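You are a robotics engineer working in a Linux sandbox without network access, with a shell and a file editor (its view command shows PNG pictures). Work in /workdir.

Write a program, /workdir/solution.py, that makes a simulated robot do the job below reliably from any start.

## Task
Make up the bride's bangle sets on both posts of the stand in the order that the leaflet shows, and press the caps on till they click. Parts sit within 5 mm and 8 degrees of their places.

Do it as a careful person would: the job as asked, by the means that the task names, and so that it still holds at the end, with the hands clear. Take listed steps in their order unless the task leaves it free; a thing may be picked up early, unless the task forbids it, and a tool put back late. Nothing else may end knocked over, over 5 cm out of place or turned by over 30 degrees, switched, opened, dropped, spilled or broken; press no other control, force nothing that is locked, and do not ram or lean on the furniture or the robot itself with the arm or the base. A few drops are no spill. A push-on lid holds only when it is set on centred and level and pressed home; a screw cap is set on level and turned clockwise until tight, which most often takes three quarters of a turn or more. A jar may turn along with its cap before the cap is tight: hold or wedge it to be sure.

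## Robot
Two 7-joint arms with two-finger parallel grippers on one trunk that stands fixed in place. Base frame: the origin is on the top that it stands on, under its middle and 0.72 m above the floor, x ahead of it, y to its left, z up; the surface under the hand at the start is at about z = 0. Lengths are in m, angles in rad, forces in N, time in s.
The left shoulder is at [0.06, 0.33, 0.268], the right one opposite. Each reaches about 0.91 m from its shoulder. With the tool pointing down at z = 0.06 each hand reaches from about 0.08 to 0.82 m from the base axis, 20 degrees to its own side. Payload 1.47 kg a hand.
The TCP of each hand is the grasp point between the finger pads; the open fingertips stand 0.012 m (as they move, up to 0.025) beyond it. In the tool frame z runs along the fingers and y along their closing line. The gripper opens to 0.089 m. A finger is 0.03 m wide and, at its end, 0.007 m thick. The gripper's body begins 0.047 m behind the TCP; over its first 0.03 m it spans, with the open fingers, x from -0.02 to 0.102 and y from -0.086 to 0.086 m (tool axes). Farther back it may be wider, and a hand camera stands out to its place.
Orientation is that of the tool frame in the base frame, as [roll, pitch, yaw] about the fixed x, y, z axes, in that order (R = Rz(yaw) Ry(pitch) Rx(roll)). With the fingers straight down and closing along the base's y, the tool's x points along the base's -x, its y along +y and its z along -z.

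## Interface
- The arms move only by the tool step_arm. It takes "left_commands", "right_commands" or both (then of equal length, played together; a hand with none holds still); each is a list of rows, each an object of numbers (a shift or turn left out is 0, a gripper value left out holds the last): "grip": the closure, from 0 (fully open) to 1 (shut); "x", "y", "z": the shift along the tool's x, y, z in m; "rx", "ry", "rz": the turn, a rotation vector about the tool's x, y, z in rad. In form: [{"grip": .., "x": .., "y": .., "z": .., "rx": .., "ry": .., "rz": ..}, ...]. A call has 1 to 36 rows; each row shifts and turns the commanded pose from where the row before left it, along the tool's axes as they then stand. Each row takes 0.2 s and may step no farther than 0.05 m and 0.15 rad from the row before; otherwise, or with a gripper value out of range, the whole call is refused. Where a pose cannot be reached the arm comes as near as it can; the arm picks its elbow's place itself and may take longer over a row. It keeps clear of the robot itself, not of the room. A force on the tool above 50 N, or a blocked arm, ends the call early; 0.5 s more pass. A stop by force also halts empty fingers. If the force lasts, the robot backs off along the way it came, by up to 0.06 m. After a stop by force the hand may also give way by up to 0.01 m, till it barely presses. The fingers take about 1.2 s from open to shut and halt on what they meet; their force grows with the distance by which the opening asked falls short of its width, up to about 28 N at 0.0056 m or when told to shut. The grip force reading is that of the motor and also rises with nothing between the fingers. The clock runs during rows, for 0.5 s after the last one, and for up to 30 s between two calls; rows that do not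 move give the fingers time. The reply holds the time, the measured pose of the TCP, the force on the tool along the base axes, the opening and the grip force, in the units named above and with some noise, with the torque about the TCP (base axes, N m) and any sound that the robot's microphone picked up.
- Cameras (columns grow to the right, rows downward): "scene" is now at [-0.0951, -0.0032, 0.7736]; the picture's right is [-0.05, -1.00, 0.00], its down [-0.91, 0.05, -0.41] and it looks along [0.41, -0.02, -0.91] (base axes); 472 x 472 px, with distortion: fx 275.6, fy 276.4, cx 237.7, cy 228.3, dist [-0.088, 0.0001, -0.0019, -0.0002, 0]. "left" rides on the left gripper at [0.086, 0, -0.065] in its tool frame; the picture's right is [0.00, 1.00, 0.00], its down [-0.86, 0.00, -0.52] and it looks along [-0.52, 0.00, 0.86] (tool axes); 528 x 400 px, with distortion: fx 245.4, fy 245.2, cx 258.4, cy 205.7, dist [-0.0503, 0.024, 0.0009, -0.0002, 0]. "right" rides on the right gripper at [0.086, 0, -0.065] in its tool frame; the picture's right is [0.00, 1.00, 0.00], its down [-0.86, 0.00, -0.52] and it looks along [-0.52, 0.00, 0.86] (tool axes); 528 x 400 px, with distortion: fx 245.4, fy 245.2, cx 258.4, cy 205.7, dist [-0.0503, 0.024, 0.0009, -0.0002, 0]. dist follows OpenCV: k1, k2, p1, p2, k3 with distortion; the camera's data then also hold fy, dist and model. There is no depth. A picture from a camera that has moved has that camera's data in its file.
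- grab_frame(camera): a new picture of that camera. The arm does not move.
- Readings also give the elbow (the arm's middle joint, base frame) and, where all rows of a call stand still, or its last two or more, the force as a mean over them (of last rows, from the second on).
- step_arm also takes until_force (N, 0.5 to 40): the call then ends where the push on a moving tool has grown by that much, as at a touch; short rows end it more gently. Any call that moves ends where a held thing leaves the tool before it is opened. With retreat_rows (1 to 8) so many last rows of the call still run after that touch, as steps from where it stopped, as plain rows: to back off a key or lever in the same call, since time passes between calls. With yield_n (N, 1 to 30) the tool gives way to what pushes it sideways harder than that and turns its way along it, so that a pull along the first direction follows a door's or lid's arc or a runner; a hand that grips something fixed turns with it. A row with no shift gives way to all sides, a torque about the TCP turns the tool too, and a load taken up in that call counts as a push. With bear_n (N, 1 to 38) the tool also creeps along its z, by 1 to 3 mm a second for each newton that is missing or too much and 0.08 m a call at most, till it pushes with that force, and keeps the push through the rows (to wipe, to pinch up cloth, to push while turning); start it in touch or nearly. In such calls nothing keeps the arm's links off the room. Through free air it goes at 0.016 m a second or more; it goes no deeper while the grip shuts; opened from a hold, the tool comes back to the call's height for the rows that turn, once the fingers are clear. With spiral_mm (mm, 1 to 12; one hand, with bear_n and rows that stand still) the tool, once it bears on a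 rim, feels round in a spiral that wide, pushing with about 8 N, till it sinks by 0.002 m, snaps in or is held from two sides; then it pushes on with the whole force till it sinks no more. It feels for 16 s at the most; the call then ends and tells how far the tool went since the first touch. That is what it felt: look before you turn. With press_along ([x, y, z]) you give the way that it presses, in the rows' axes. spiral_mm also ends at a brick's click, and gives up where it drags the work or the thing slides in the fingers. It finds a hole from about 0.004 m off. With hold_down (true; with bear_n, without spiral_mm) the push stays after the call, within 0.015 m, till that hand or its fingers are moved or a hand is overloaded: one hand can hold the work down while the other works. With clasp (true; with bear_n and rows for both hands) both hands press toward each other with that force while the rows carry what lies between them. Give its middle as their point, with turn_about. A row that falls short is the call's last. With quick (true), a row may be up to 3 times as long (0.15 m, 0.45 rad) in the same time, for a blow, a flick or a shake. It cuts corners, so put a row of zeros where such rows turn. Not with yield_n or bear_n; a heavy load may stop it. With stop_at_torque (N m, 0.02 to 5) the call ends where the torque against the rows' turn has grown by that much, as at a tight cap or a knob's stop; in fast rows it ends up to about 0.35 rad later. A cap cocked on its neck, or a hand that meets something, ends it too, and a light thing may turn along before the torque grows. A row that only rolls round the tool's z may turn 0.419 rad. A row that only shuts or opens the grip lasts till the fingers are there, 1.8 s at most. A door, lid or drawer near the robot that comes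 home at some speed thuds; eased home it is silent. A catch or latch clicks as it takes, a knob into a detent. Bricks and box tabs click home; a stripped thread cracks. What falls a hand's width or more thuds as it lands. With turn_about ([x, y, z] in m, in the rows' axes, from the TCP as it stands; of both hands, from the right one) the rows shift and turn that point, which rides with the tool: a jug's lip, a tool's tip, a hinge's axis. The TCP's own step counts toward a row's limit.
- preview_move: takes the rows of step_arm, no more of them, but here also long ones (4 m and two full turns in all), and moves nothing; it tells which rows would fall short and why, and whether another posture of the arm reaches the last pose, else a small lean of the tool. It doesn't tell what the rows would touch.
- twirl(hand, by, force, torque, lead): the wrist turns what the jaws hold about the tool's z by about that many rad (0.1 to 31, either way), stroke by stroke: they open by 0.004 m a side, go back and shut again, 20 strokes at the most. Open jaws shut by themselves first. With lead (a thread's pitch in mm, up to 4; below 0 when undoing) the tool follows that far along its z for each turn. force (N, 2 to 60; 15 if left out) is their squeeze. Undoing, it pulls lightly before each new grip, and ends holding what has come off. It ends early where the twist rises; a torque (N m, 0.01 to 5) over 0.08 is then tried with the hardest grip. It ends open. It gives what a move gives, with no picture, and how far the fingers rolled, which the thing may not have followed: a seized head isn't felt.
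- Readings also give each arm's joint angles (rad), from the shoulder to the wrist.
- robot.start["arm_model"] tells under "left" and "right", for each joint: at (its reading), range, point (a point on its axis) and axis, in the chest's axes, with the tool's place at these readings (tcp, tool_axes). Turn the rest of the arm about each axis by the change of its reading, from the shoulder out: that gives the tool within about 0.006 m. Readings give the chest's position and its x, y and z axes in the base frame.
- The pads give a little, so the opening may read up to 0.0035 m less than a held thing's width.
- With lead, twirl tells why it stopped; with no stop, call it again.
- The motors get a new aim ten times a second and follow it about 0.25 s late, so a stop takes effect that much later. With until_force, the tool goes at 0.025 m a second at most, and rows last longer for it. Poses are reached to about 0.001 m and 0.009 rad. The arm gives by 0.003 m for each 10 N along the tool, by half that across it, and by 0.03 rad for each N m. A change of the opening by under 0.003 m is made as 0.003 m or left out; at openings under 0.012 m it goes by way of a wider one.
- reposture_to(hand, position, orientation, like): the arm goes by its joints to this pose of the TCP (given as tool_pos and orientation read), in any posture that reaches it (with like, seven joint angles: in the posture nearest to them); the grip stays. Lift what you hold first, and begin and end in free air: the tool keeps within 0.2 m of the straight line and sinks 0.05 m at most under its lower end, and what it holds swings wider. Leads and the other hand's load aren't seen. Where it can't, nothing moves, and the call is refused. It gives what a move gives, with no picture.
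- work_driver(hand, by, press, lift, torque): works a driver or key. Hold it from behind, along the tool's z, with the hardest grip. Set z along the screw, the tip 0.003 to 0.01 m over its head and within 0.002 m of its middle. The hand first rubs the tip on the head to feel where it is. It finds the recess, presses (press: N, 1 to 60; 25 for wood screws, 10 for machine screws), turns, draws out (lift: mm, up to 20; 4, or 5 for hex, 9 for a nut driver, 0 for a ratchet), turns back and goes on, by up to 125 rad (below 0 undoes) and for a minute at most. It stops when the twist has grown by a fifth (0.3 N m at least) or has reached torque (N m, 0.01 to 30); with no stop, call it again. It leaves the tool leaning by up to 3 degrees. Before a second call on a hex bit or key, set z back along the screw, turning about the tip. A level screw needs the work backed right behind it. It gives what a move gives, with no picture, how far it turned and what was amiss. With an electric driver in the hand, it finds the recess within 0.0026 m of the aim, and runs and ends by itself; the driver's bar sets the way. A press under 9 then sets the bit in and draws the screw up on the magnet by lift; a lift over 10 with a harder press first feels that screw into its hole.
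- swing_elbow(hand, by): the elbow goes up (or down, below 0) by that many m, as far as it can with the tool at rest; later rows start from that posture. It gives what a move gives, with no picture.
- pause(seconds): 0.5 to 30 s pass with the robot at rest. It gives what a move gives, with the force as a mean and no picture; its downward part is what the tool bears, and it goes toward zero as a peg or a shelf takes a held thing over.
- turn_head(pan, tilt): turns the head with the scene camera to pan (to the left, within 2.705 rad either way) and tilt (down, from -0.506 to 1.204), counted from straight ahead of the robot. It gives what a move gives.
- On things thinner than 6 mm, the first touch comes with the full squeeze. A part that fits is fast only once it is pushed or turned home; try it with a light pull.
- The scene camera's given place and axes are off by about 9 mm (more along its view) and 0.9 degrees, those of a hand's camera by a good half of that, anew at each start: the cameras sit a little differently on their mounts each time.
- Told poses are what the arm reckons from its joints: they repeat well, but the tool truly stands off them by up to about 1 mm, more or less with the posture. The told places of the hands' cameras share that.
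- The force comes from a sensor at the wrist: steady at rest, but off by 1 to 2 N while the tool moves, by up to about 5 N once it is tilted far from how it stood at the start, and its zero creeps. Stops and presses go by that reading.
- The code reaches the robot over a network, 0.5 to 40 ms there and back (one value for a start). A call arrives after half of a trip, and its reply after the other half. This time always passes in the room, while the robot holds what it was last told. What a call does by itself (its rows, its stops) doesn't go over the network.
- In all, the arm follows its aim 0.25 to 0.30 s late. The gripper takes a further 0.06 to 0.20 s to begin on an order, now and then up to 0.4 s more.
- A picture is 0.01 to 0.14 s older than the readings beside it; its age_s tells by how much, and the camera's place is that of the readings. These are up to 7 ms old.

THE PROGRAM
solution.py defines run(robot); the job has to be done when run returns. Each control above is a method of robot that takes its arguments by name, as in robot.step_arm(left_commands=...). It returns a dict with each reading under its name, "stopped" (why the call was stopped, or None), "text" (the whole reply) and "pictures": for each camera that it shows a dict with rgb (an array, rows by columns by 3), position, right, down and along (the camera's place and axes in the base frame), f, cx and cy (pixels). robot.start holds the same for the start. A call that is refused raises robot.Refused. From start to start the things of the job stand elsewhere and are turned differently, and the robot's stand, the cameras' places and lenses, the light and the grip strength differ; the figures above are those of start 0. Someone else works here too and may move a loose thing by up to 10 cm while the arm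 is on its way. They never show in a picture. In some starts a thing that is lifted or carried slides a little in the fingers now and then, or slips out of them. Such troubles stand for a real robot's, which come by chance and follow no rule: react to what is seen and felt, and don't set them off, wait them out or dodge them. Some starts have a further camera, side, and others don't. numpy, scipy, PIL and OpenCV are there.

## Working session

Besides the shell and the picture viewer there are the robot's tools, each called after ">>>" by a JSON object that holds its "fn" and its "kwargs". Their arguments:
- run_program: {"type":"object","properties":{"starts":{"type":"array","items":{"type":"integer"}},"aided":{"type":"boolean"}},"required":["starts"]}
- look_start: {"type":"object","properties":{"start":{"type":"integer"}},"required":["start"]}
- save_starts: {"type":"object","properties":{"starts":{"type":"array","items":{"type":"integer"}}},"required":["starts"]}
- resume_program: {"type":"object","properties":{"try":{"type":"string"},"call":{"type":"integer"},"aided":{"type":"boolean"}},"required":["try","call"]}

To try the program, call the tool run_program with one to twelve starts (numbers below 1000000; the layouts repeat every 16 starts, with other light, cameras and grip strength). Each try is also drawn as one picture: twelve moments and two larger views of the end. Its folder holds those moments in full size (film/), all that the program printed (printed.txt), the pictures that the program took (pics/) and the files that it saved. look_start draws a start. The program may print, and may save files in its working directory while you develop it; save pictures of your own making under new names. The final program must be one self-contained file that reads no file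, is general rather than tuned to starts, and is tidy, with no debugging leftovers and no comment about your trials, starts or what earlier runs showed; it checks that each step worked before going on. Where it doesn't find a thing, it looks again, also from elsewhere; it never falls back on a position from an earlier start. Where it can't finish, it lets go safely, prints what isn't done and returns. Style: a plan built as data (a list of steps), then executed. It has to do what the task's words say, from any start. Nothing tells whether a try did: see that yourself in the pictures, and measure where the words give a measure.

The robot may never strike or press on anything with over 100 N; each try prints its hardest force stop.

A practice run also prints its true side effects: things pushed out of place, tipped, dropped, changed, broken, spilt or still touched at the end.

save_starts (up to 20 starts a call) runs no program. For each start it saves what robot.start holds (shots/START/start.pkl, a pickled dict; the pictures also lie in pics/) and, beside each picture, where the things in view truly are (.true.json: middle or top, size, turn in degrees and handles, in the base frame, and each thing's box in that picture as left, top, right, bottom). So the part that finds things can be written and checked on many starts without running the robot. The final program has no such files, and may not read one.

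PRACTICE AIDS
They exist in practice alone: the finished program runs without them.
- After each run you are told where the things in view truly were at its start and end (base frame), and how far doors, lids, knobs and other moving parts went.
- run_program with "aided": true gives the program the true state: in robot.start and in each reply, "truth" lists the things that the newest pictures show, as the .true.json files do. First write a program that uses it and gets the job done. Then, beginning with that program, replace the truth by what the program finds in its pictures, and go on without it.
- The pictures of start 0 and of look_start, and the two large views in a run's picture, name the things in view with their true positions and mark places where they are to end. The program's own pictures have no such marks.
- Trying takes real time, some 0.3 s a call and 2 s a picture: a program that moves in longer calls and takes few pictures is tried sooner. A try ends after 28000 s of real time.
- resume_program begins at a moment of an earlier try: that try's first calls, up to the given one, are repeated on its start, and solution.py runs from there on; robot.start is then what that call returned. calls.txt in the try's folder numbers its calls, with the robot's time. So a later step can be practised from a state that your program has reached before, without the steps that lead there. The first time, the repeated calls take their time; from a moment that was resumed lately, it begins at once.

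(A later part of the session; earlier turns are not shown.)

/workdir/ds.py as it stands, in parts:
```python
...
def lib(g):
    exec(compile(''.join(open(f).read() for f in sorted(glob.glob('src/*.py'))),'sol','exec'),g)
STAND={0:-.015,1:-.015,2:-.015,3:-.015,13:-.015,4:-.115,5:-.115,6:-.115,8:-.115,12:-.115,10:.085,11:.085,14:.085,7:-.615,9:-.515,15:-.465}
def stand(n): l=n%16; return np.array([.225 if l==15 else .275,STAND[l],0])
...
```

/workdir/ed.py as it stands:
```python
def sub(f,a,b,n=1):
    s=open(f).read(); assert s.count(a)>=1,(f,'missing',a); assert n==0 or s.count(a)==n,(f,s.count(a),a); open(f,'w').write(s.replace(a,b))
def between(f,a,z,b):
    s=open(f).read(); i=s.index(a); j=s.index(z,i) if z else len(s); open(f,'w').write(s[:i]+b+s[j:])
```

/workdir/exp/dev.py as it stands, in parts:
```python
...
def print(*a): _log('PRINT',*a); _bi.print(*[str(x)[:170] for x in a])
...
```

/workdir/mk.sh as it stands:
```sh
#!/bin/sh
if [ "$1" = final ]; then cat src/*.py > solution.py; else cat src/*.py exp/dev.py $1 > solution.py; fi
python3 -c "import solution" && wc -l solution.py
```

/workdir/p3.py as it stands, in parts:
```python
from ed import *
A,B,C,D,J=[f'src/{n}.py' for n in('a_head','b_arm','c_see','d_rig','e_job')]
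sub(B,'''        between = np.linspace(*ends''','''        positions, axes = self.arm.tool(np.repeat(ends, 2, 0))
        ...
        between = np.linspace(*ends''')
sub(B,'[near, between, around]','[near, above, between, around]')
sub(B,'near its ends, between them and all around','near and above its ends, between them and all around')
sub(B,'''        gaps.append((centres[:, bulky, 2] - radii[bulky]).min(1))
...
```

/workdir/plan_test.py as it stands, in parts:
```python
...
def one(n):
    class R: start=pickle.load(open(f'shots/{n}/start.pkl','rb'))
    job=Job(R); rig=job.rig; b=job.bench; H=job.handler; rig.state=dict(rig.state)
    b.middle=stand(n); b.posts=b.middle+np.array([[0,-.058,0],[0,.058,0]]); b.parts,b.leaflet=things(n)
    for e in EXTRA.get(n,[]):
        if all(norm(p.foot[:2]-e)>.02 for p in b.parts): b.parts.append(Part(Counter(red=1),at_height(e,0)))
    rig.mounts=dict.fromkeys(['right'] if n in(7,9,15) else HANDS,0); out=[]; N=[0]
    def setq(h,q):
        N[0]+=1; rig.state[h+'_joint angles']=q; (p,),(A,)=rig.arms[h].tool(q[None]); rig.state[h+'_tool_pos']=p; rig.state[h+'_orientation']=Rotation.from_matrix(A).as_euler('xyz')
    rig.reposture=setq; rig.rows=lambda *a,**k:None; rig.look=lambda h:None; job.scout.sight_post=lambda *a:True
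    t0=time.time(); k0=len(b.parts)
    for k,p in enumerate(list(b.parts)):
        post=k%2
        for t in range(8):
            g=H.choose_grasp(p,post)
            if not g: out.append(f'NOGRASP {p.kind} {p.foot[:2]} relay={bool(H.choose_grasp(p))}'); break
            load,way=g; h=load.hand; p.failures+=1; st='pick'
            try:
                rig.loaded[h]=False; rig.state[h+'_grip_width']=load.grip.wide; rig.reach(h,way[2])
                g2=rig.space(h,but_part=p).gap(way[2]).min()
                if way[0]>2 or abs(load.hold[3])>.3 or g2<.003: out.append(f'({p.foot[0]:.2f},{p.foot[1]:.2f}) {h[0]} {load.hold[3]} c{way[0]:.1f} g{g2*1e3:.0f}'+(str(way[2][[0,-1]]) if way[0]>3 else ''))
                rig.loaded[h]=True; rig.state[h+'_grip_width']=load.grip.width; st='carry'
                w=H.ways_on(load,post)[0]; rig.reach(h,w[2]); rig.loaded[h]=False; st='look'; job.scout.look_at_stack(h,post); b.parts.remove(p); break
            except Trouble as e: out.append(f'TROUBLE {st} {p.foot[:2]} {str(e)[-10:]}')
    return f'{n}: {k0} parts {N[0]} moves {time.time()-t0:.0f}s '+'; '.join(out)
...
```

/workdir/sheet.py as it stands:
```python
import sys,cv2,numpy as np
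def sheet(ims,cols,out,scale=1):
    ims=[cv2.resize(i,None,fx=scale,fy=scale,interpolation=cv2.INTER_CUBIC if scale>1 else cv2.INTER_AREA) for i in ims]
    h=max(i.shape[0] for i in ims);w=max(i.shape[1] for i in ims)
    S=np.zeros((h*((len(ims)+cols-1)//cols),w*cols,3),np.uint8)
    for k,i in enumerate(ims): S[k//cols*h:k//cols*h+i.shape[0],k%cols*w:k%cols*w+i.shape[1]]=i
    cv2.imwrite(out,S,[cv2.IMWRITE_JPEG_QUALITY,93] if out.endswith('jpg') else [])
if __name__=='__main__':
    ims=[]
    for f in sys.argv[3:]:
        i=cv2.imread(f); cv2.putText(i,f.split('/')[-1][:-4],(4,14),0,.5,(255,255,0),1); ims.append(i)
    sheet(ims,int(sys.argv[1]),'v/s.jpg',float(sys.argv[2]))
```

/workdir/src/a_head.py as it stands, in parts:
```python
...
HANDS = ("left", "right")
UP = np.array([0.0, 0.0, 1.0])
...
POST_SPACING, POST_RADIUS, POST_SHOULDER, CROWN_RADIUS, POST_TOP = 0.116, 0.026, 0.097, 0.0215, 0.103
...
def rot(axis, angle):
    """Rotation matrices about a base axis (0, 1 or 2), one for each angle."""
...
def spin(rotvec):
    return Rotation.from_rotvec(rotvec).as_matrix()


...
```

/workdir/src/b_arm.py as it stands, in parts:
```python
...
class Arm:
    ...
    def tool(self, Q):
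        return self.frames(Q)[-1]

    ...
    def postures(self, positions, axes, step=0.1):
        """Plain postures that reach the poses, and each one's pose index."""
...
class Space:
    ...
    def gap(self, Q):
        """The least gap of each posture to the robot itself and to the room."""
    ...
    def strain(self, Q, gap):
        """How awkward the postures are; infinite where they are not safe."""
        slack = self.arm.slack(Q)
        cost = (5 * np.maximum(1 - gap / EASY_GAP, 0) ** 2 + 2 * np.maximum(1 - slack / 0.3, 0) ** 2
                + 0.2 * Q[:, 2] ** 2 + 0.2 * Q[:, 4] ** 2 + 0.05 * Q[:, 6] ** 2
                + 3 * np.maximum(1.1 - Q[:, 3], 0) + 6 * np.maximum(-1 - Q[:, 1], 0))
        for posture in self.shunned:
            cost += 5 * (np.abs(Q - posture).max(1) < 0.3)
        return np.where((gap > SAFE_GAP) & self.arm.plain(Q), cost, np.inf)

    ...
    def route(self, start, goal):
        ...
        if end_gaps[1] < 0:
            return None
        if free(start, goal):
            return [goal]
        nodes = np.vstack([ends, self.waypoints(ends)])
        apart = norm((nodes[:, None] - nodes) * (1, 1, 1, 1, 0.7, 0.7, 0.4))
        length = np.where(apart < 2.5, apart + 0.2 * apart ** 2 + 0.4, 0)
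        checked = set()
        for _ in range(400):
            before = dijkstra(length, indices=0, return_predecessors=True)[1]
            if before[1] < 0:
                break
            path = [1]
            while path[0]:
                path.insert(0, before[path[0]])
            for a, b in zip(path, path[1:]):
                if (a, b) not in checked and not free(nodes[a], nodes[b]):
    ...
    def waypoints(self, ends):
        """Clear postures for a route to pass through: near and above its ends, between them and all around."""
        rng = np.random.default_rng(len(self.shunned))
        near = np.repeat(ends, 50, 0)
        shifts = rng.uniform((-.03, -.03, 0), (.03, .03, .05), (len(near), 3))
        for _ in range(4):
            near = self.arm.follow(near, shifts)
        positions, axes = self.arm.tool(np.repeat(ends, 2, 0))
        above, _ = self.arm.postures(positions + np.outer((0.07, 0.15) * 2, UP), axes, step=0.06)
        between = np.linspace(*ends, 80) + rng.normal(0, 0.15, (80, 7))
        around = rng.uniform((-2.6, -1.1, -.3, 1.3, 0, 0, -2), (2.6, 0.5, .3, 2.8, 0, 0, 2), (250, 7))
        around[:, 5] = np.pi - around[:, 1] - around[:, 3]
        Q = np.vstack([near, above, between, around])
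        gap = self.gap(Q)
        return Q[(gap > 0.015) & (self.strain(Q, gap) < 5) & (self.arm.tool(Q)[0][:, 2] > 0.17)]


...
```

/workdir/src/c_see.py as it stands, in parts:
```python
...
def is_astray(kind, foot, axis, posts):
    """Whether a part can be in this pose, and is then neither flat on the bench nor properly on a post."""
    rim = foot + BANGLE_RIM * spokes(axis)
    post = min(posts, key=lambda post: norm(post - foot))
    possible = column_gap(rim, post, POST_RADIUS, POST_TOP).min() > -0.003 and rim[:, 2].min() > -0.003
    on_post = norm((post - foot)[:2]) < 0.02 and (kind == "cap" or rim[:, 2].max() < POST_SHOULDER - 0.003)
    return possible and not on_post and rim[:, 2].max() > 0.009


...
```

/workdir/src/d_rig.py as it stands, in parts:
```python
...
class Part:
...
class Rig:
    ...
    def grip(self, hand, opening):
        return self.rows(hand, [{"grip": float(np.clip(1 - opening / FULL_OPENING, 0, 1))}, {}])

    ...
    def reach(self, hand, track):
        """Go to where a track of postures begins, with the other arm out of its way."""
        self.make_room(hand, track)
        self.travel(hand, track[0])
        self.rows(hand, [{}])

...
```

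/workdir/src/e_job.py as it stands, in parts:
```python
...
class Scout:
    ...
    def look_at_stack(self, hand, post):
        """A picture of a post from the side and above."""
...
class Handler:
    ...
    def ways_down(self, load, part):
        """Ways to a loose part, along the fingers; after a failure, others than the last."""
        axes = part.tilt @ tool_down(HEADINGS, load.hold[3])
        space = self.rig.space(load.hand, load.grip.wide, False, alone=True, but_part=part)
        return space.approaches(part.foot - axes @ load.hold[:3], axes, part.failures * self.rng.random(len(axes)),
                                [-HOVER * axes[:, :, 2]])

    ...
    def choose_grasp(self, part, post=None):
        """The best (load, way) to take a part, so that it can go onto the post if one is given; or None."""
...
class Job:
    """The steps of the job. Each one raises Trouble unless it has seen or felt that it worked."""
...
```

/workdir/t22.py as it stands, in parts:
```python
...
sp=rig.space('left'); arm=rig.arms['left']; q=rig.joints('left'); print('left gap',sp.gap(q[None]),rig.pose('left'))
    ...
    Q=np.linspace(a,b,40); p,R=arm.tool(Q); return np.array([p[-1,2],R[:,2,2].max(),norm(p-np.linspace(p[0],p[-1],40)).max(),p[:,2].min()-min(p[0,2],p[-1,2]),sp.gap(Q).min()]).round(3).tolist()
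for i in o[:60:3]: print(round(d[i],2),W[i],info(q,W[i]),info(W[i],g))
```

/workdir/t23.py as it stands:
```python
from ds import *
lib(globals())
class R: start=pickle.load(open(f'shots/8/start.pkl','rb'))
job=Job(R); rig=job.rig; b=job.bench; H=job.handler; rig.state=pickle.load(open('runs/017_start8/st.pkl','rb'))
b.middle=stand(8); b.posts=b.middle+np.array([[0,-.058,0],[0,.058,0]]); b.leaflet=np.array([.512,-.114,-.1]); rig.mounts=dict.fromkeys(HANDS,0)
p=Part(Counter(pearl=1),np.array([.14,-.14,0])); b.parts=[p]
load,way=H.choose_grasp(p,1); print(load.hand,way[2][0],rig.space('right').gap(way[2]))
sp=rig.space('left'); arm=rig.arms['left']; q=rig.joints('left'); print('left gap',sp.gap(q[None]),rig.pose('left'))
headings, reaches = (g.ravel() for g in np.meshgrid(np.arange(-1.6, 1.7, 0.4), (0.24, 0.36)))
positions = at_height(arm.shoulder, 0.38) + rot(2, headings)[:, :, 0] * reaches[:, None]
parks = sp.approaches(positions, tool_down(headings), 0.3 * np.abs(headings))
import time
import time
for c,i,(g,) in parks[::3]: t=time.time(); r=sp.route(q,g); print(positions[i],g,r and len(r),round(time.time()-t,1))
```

```bash
cd /workdir && python3 - <<'E'
from ed import *
A,B,C,D,J=[f'src/{n}.py' for n in('a_head','b_arm','c_see','d_rig','e_job')]
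sub(C,'POST_TOP).min() > -0.003 and','POST_TOP).min() > -0.002 and')
sub(C,'rim[:, 2].max() < POST_SHOULDER - 0.003)','rim[:, 2].max() < POST_SHOULDER)')
sub(B,'for _ in range(400):','for _ in range(3000):')
E
python3 t23.py
```

```text
right [ 1.9  -1.21 -0.66  2.91 -0.62  1.39  0.18] [-0.03 -0.04 -0.04 -0.05 -0.04 -0.03]
left gap [0.03] (array([ 0.19, -0.06,  0.14]), array([[-0.41, -0.87, -0.29],
       [-0.72,  0.5 , -0.48],
       [ 0.56,  0.01, -0.83]]))
[0.42 0.33 0.38] [-0.32 -0.4   0.24  1.98  0.09  1.55 -0.1 ] None 1.6
[0.39 0.19 0.38] [ 0.08 -0.4   0.24  1.98  0.09  1.55 -0.1 ] None 1.6
[0.31 0.59 0.38] [-1.12 -0.4   0.24  1.98  0.09  1.55 -0.1 ] None 1.3
[0.23 0.16 0.38] [ 0.81 -0.78 -0.    2.24 -0.    1.68  0.  ] None 1.0
[ 0.19 -0.01  0.38] [ 0.88 -0.4   0.24  1.98  0.09  1.55 -0.1 ] 3 0.6
[0.05 0.57 0.38] [-1.59 -0.78 -0.    2.24 -0.    1.68  0.  ] None 0.9
```

```bash
cd /workdir && sed -i 's/o\[:60:3\]/o[:12]/' t22.py && cat >> t22.py <<'E'
print(arm.low,arm.high)
p,R=arm.tool(q[None])
for dz in (.07,.15):
    Q,_=arm.postures(p+dz*UP,R,.06); print(np.c_[Q,sp.gap(Q),sp.strain(Q,sp.gap(Q))])
E
python3 t22.py
```

```text
right [ 1.9  -1.21 -0.66  2.91 -0.62  1.39  0.18] [-0.03 -0.04 -0.04 -0.05 -0.04 -0.03]
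left gap [0.03] (array([ 0.19, -0.06,  0.14]), array([[-0.41, -0.87, -0.29],
       [-0.72,  0.5 , -0.48],
       [ 0.56,  0.01, -0.83]]))
0.31 [-0.54  0.94  1.7   2.42 -0.77  0.63 -0.45] [0.19, -0.827, 0.004, 0.0, 0.028] [0.38, -0.827, 0.219, -0.119, -0.006]
0.32 [-0.75  1.06  1.74  2.43 -0.75  0.78 -0.63] [0.188, -0.827, 0.004, 0.0, 0.024] [0.38, -0.827, 0.215, -0.127, 0.011]
0.65 [-0.53  0.99  1.79  2.13 -0.64  0.92 -0.61] [0.266, -0.827, 0.014, 0.0, 0.027] [0.38, -0.827, 0.199, -0.14, 0.028]
0.81 [-0.42  0.97  1.76  1.99 -0.61  0.97 -0.61] [0.287, -0.827, 0.02, 0.0, 0.027] [0.38, -0.827, 0.189, -0.135, 0.05]
0.84 [-0.36  0.94  1.74  1.98 -0.61  0.94 -0.57] [0.287, -0.827, 0.021, 0.0, 0.027] [0.38, -0.827, 0.189, -0.131, 0.049]
1.55 [-0.39  0.07  0.74  2.05 -0.47  1.09  0.04] [0.213, -0.827, 0.131, -0.095, -0.03] [0.38, -0.935, 0.028, 0.0, 0.056]
1.55 [-0.63 -0.13  0.9   2.23 -0.2   1.22 -0.16] [0.19, -0.827, 0.124, -0.095, -0.021] [0.38, -0.935, 0.014, 0.0, 0.083]
1.6 [-0.62 -0.13  0.87  2.2  -0.07  1.15 -0.  ] [0.201, -0.827, 0.124, -0.092, -0.023] [0.38, -0.978, 0.015, 0.0, 0.082]
1.63 [-0.59 -0.1   0.83  1.98 -0.35  1.22 -0.46] [0.291, -0.827, 0.154, -0.079, -0.03] [0.38, -0.921, 0.014, 0.0, 0.083]
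1.76 [-0.34 -0.13  0.75  2.08 -0.35  1.44  0.1 ] [0.259, -0.827, 0.156, -0.098, -0.021] [0.38, -0.873, 0.009, 0.0, 0.081]
1.77 [-0.44 -0.01  0.56  2.09  0.04  1.15 -0.24] [0.208, -0.827, 0.141, -0.108, -0.025] [0.38, -0.996, 0.014, 0.0, 0.083]
1.87 [-0.55 -0.12  0.45  2.07 -0.11  1.14 -0.22] [0.266, -0.827, 0.177, -0.111, -0.027] [0.38, -0.988, 0.006, 0.0, 0.053]
[-3.05 -2.02 -3.05 -0.05 -3.05 -1.66 -3.05] [3.05 2.06 3.05 3.16 3.05 3.11 3.05]
[[ 2.42 -1.23 -1.26  2.55 -0.94  0.88 -0.32  0.08  1.86]
 [ 2.38 -1.14 -1.25  2.56 -0.85  0.81 -0.38  0.08  1.29]
 [ 2.35 -1.06 -1.24  2.57 -0.77  0.75 -0.44  0.08  0.8 ]
 [ 2.32 -1.   -1.22  2.58 -0.69  0.71 -0.5   0.08  0.4 ]
 [ 2.29 -0.94 -1.2   2.59 -0.6   0.67 -0.56  0.08  0.38]
 [ 2.26 -0.88 -1.18  2.6  -0.52  0.64 -0.62  0.08  0.35]
 [ 2.23 -0.84 -1.15  2.61 -0.44  0.62 -0.68  0.08  0.33]
 [ 2.2  -0.79 -1.12  2.61 -0.36  0.6  -0.74  0.08  0.3 ]
 [ 2.16 -0.75 -1.09  2.62 -0.28  0.58 -0.8   0.08  0.28]
 [ 2.13 -0.71 -1.05  2.62 -0.2   0.57 -0.86  0.08  0.27]
 [ 2.09 -0.67 -1.01  2.62 -0.11  0.57 -0.92  0.08  0.25]
 [ 2.05 -0.64 -0.97  2.63 -0.03  0.56 -0.98  0.08  0.24]
 [ 2.01 -0.6  -0.93  2.63  0.05  0.56 -1.04  0.08  0.23]
 [ 1.96 -0.57 -0.88  2.62  0.13  0.57 -1.1   0.08  0.22]
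 [ 1.91 -0.53 -0.82  2.62  0.21  0.57 -1.16  0.08  0.21]
 [ 1.84 -0.5  -0.75  2.62  0.29  0.59 -1.22  0.08  0.2 ]
 [ 1.77 -0.47 -0.68  2.61  0.37  0.6  -1.28  0.08  0.2 ]
 [ 1.68 -0.44 -0.59  2.61  0.46  0.62 -1.34  0.08  0.2 ]
 [ 1.57 -0.41 -0.48  2.6   0.54  0.65 -1.4   0.08  0.2 ]
 [ 1.43 -0.38 -0.35  2.59  0.62  0.68 -1.46  0.08  0.21]
 [ 1.26 -0.36 -0.19  2.58  0.7   0.71 -1.52  0.08  0.22]
 [ 1.05 -0.35  0.    2.57  0.79  0.76 -1.58  0.08  0.25]
 [ 0.82 -0.36  0.23  2.56  0.87  0.82 -1.64  0.08  0.3 ]
 [ 0.56 -0.39  0.46  2.55  0.96  0.89 -1.7   0.08  0.37]
 [ 0.31 -0.45  0.67  2.54  1.05  0.99 -1.76  0.08  0.46]
 [ 0.08 -0.55  0.85  2.52  1.15  1.11 -1.82  0.08  0.57]
 [-0.13 -0.71  0.99  2.51  1.26  1.28 -1.88  0.08  0.69]
 [-0.36 -1.    1.08  2.5   1.42  1.58 -1.94  0.06  0.82]]
[[ 2.43 -1.21 -1.05  2.42 -0.77  1.04 -0.32  0.09  1.6 ]
 [ 2.38 -1.13 -1.04  2.43 -0.69  0.98 -0.38  0.09  1.12]
 [ 2.34 -1.07 -1.03  2.44 -0.61  0.94 -0.44  0.09  0.69]
 [ 2.29 -1.   -1.01  2.45 -0.53  0.9  -0.5   0.09  0.3 ]
 [ 2.24 -0.95 -0.99  2.46 -0.45  0.87 -0.56  0.09  0.25]
 [ 2.2  -0.9  -0.96  2.46 -0.37  0.85 -0.62  0.09  0.23]
 [ 2.15 -0.85 -0.93  2.47 -0.29  0.83 -0.68  0.09  0.21]
 [ 2.1  -0.8  -0.9   2.47 -0.22  0.81 -0.74  0.09  0.2 ]
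 [ 2.04 -0.76 -0.86  2.47 -0.14  0.8  -0.8   0.09  0.18]
 [ 1.99 -0.71 -0.82  2.48 -0.06  0.8  -0.86  0.09  0.17]
 [ 1.93 -0.67 -0.77  2.48  0.02  0.8  -0.92  0.08  0.16]
 [ 1.86 -0.64 -0.71  2.48  0.1   0.8  -0.98  0.08  0.15]
 [ 1.78 -0.6  -0.65  2.47  0.17  0.81 -1.04  0.08  0.14]
 [ 1.7  -0.57 -0.58  2.47  0.25  0.82 -1.1   0.08  0.14]
 [ 1.6  -0.53 -0.5   2.47  0.33  0.83 -1.16  0.08  0.14]
 [ 1.49 -0.51 -0.4   2.46  0.41  0.86 -1.22  0.08  0.14]
 [ 1.36 -0.48 -0.29  2.45  0.49  0.88 -1.28  0.08  0.15]
 [ 1.21 -0.46 -0.16  2.45  0.56  0.92 -1.34  0.08  0.16]
 [ 1.04 -0.46 -0.01  2.44  0.64  0.96 -1.4   0.08  0.18]
 [ 0.85 -0.46  0.15  2.43  0.72  1.01 -1.46  0.08  0.22]
 [ 0.65 -0.48  0.31  2.42  0.8   1.07 -1.52  0.08  0.26]
 [ 0.44 -0.52  0.47  2.41  0.89  1.14 -1.58  0.08  0.33]
 [ 0.24 -0.58  0.62  2.4   0.97  1.23 -1.64  0.08  0.4 ]
 [ 0.05 -0.66  0.75  2.38  1.06  1.34 -1.7   0.08  0.48]
 [-0.14 -0.78  0.84  2.37  1.16  1.49 -1.76  0.08  0.57]
 [-0.33 -0.95  0.9   2.35  1.27  1.68 -1.82  0.08  0.65]
 [-0.58 -1.23  0.91  2.34  1.43  2.   -1.88  0.02  2.55]]
```

```bash
cd /workdir && python3 - <<'E'
from ed import *
A,B,C,D,J=[f'src/{n}.py' for n in('a_head','b_arm','c_see','d_rig','e_job')]
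sub(B,'for _ in range(3000):','for _ in range(1000):')
sub(B,'+ 0.05 * Q[:, 6] ** 2\n','+ 0.05 * Q[:, 6] ** 2 + np.maximum(Q[:, 1], 0) * Q[:, 2] ** 4\n')
E
cat > t25.py <<'E'
# offline: random stray / moved parts -> grasp, routes
from ds import *
import sys,time
from multiprocessing import Pool
src=''.join(open(f).read() for f in sorted(glob.glob('src/*.py')))
if 'noabove' in sys.argv: src=src.replace('[near, above, between','[near, between')
exec(src)
def one(n):
    rng=np.random.default_rng(n); res=Counter(); out=[]
    class R: start=pickle.load(open(f'shots/{n}/start.pkl','rb'))
    job=Job(R); rig=job.rig; b=job.bench; H=job.handler; rig.state=dict(rig.state)
    b.middle=stand(n); b.posts=b.middle+np.array([[0,-.058,0],[0,.058,0]]); b.leaflet=stand(n)+(.24,0,0)
    rig.mounts=dict.fromkeys(['right'] if n in(7,9,15) else HANDS,0)
    def setq(h,q):
        rig.state[h+'_joint angles']=q; (p,),(A,)=rig.arms[h].tool(q[None]); rig.state[h+'_tool_pos']=p; rig.state[h+'_orientation']=Rotation.from_matrix(A).as_euler('xyz')
    rig.reposture=setq; rig.rows=lambda *a,**k:None; rig.look=lambda h:None; job.scout.sight_post=lambda *a:True
    for k in range(15):
        typ=('hang','plate','lean')[k%3]; d=rot(2,rng.uniform(0,6.3))[:,0]; s=rng.choice([-1,1]); post=k%2; b.stacks=(['red']*(k%5),['red']*(k%5))
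        if typ=='hang': T=spin(.9*np.cross(UP,d)); f=b.posts[post]+.0135*d+.093*UP-.006*T[:,2]
        if typ=='plate': T=np.eye(3); f=b.middle+(s*.024,0,.02)
        if typ=='lean': T=spin((0,.42*s,0)); f=b.middle+(s*.067,rng.uniform(-.1,.1),.013)
        p=Part(Counter(red=1),f,T); r='fail'
        for t in range(4):
            rig.loaded=dict.fromkeys(HANDS,False); g=H.choose_grasp(p)
            if not g: r='nograsp'; break
            load,way=g; h=load.hand; p.failures+=1
            try:
                rig.state[h+'_grip_width']=load.grip.wide; rig.reach(h,way[2]); rig.loaded[h]=True
                rig.reach(h,H.ways_down(load,Part(Counter(red=1),b.middle+(.13,0,0)))[0][2]) if H.ways_down(load,Part(Counter(red=1),b.middle+(.13,0,0))) else 0
                rig.loaded[h]=False; job.scout.look_at_stack(h,post); r=f'ok{t}'; break
            except Trouble as e: pass
        res[typ,r]+=1
    return res
with Pool(2) as P: print(sorted(sum(P.map(one,[0,4,7,9,11,15],1),Counter()).items()))
E
export OMP_NUM_THREADS=1; time python3 t25.py; time python3 t25.py noabove
```

```text
[(('hang', 'ok0'), 30), (('lean', 'ok0'), 30), (('plate', 'ok0'), 30)]
[(('hang', 'ok0'), 30), (('lean', 'ok0'), 30), (('plate', 'ok0'), 30)]
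real	0m51.698s
user	1m36.588s
sys	0m0.517s

real	0m50.120s
user	1m33.532s
sys	0m0.549s
```

```bash
cd /workdir && python3 - <<'E'
from ed import *
A,B,C,D,J=[f'src/{n}.py' for n in('a_head','b_arm','c_see','d_rig','e_job')]
between(B,'        positions, axes = self.arm.tool(np.repeat(ends','        between = ','')
sub(B,'[near, above, between, around]','[near, between, around]')
sub(B,'near and above its ends','near its ends')
E
OMP_NUM_THREADS=1 python3 plan_test.py 2>&1 | cut -c1-250 | tail -30; ./mk.sh
```

```text
0: 13 parts 56 moves 8s 
1: 14 parts 59 moves 9s (0.17,0.17) r 0.0 c2.1 g17; (0.01,0.22) l -0.4 c1.2 g32
2: 14 parts 53 moves 8s (0.10,-0.43) r -0.55 c2.5 g13
3: 14 parts 55 moves 8s (0.01,0.18) l -0.2 c2.0 g47; (0.11,-0.20) l -0.4 c0.6 g30
4: 14 parts 57 moves 7s 
5: 14 parts 55 moves 8s (0.18,-0.19) r 0.2 c2.6 g19
6: 14 parts 56 moves 7s (0.10,-0.44) r -0.4 c1.4 g32
7: 14 parts 45 moves 7s (0.48,-0.99) r -0.4 c0.9 g32
8: 14 parts 56 moves 8s 
9: 14 parts 45 moves 7s (0.11,-0.23) r -0.4 c1.5 g32; (0.16,-0.46) r 0.2 c2.2 g31
10: 14 parts 51 moves 8s (0.06,-0.20) l -0.4 c1.3 g23
11: 14 parts 58 moves 10s (0.02,-0.10) r 0.0 c5.5 g6[[ 2.7  -1.24 -0.83  2.84 -0.78  1.45 -2.24]
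 [ 2.8  -0.99 -1.44  2.98 -1.33  1.02 -2.1 ]]
12: 14 parts 57 moves 10s (0.02,0.20) l -0.4 c1.2 g32; (0.06,-0.44) r -0.4 c1.5 g32
13: 14 parts 56 moves 8s (0.13,-0.44) r -0.4 c1.1 g27
14: 14 parts 56 moves 7s 
15: 14 parts 45 moves 6s (0.06,-0.10) r -0.4 c2.3 g19; (0.04,-0.44) r -0.4 c1.4 g32; (0.07,-0.21) r -0.4 c1.3 g33
1619 solution.py
```

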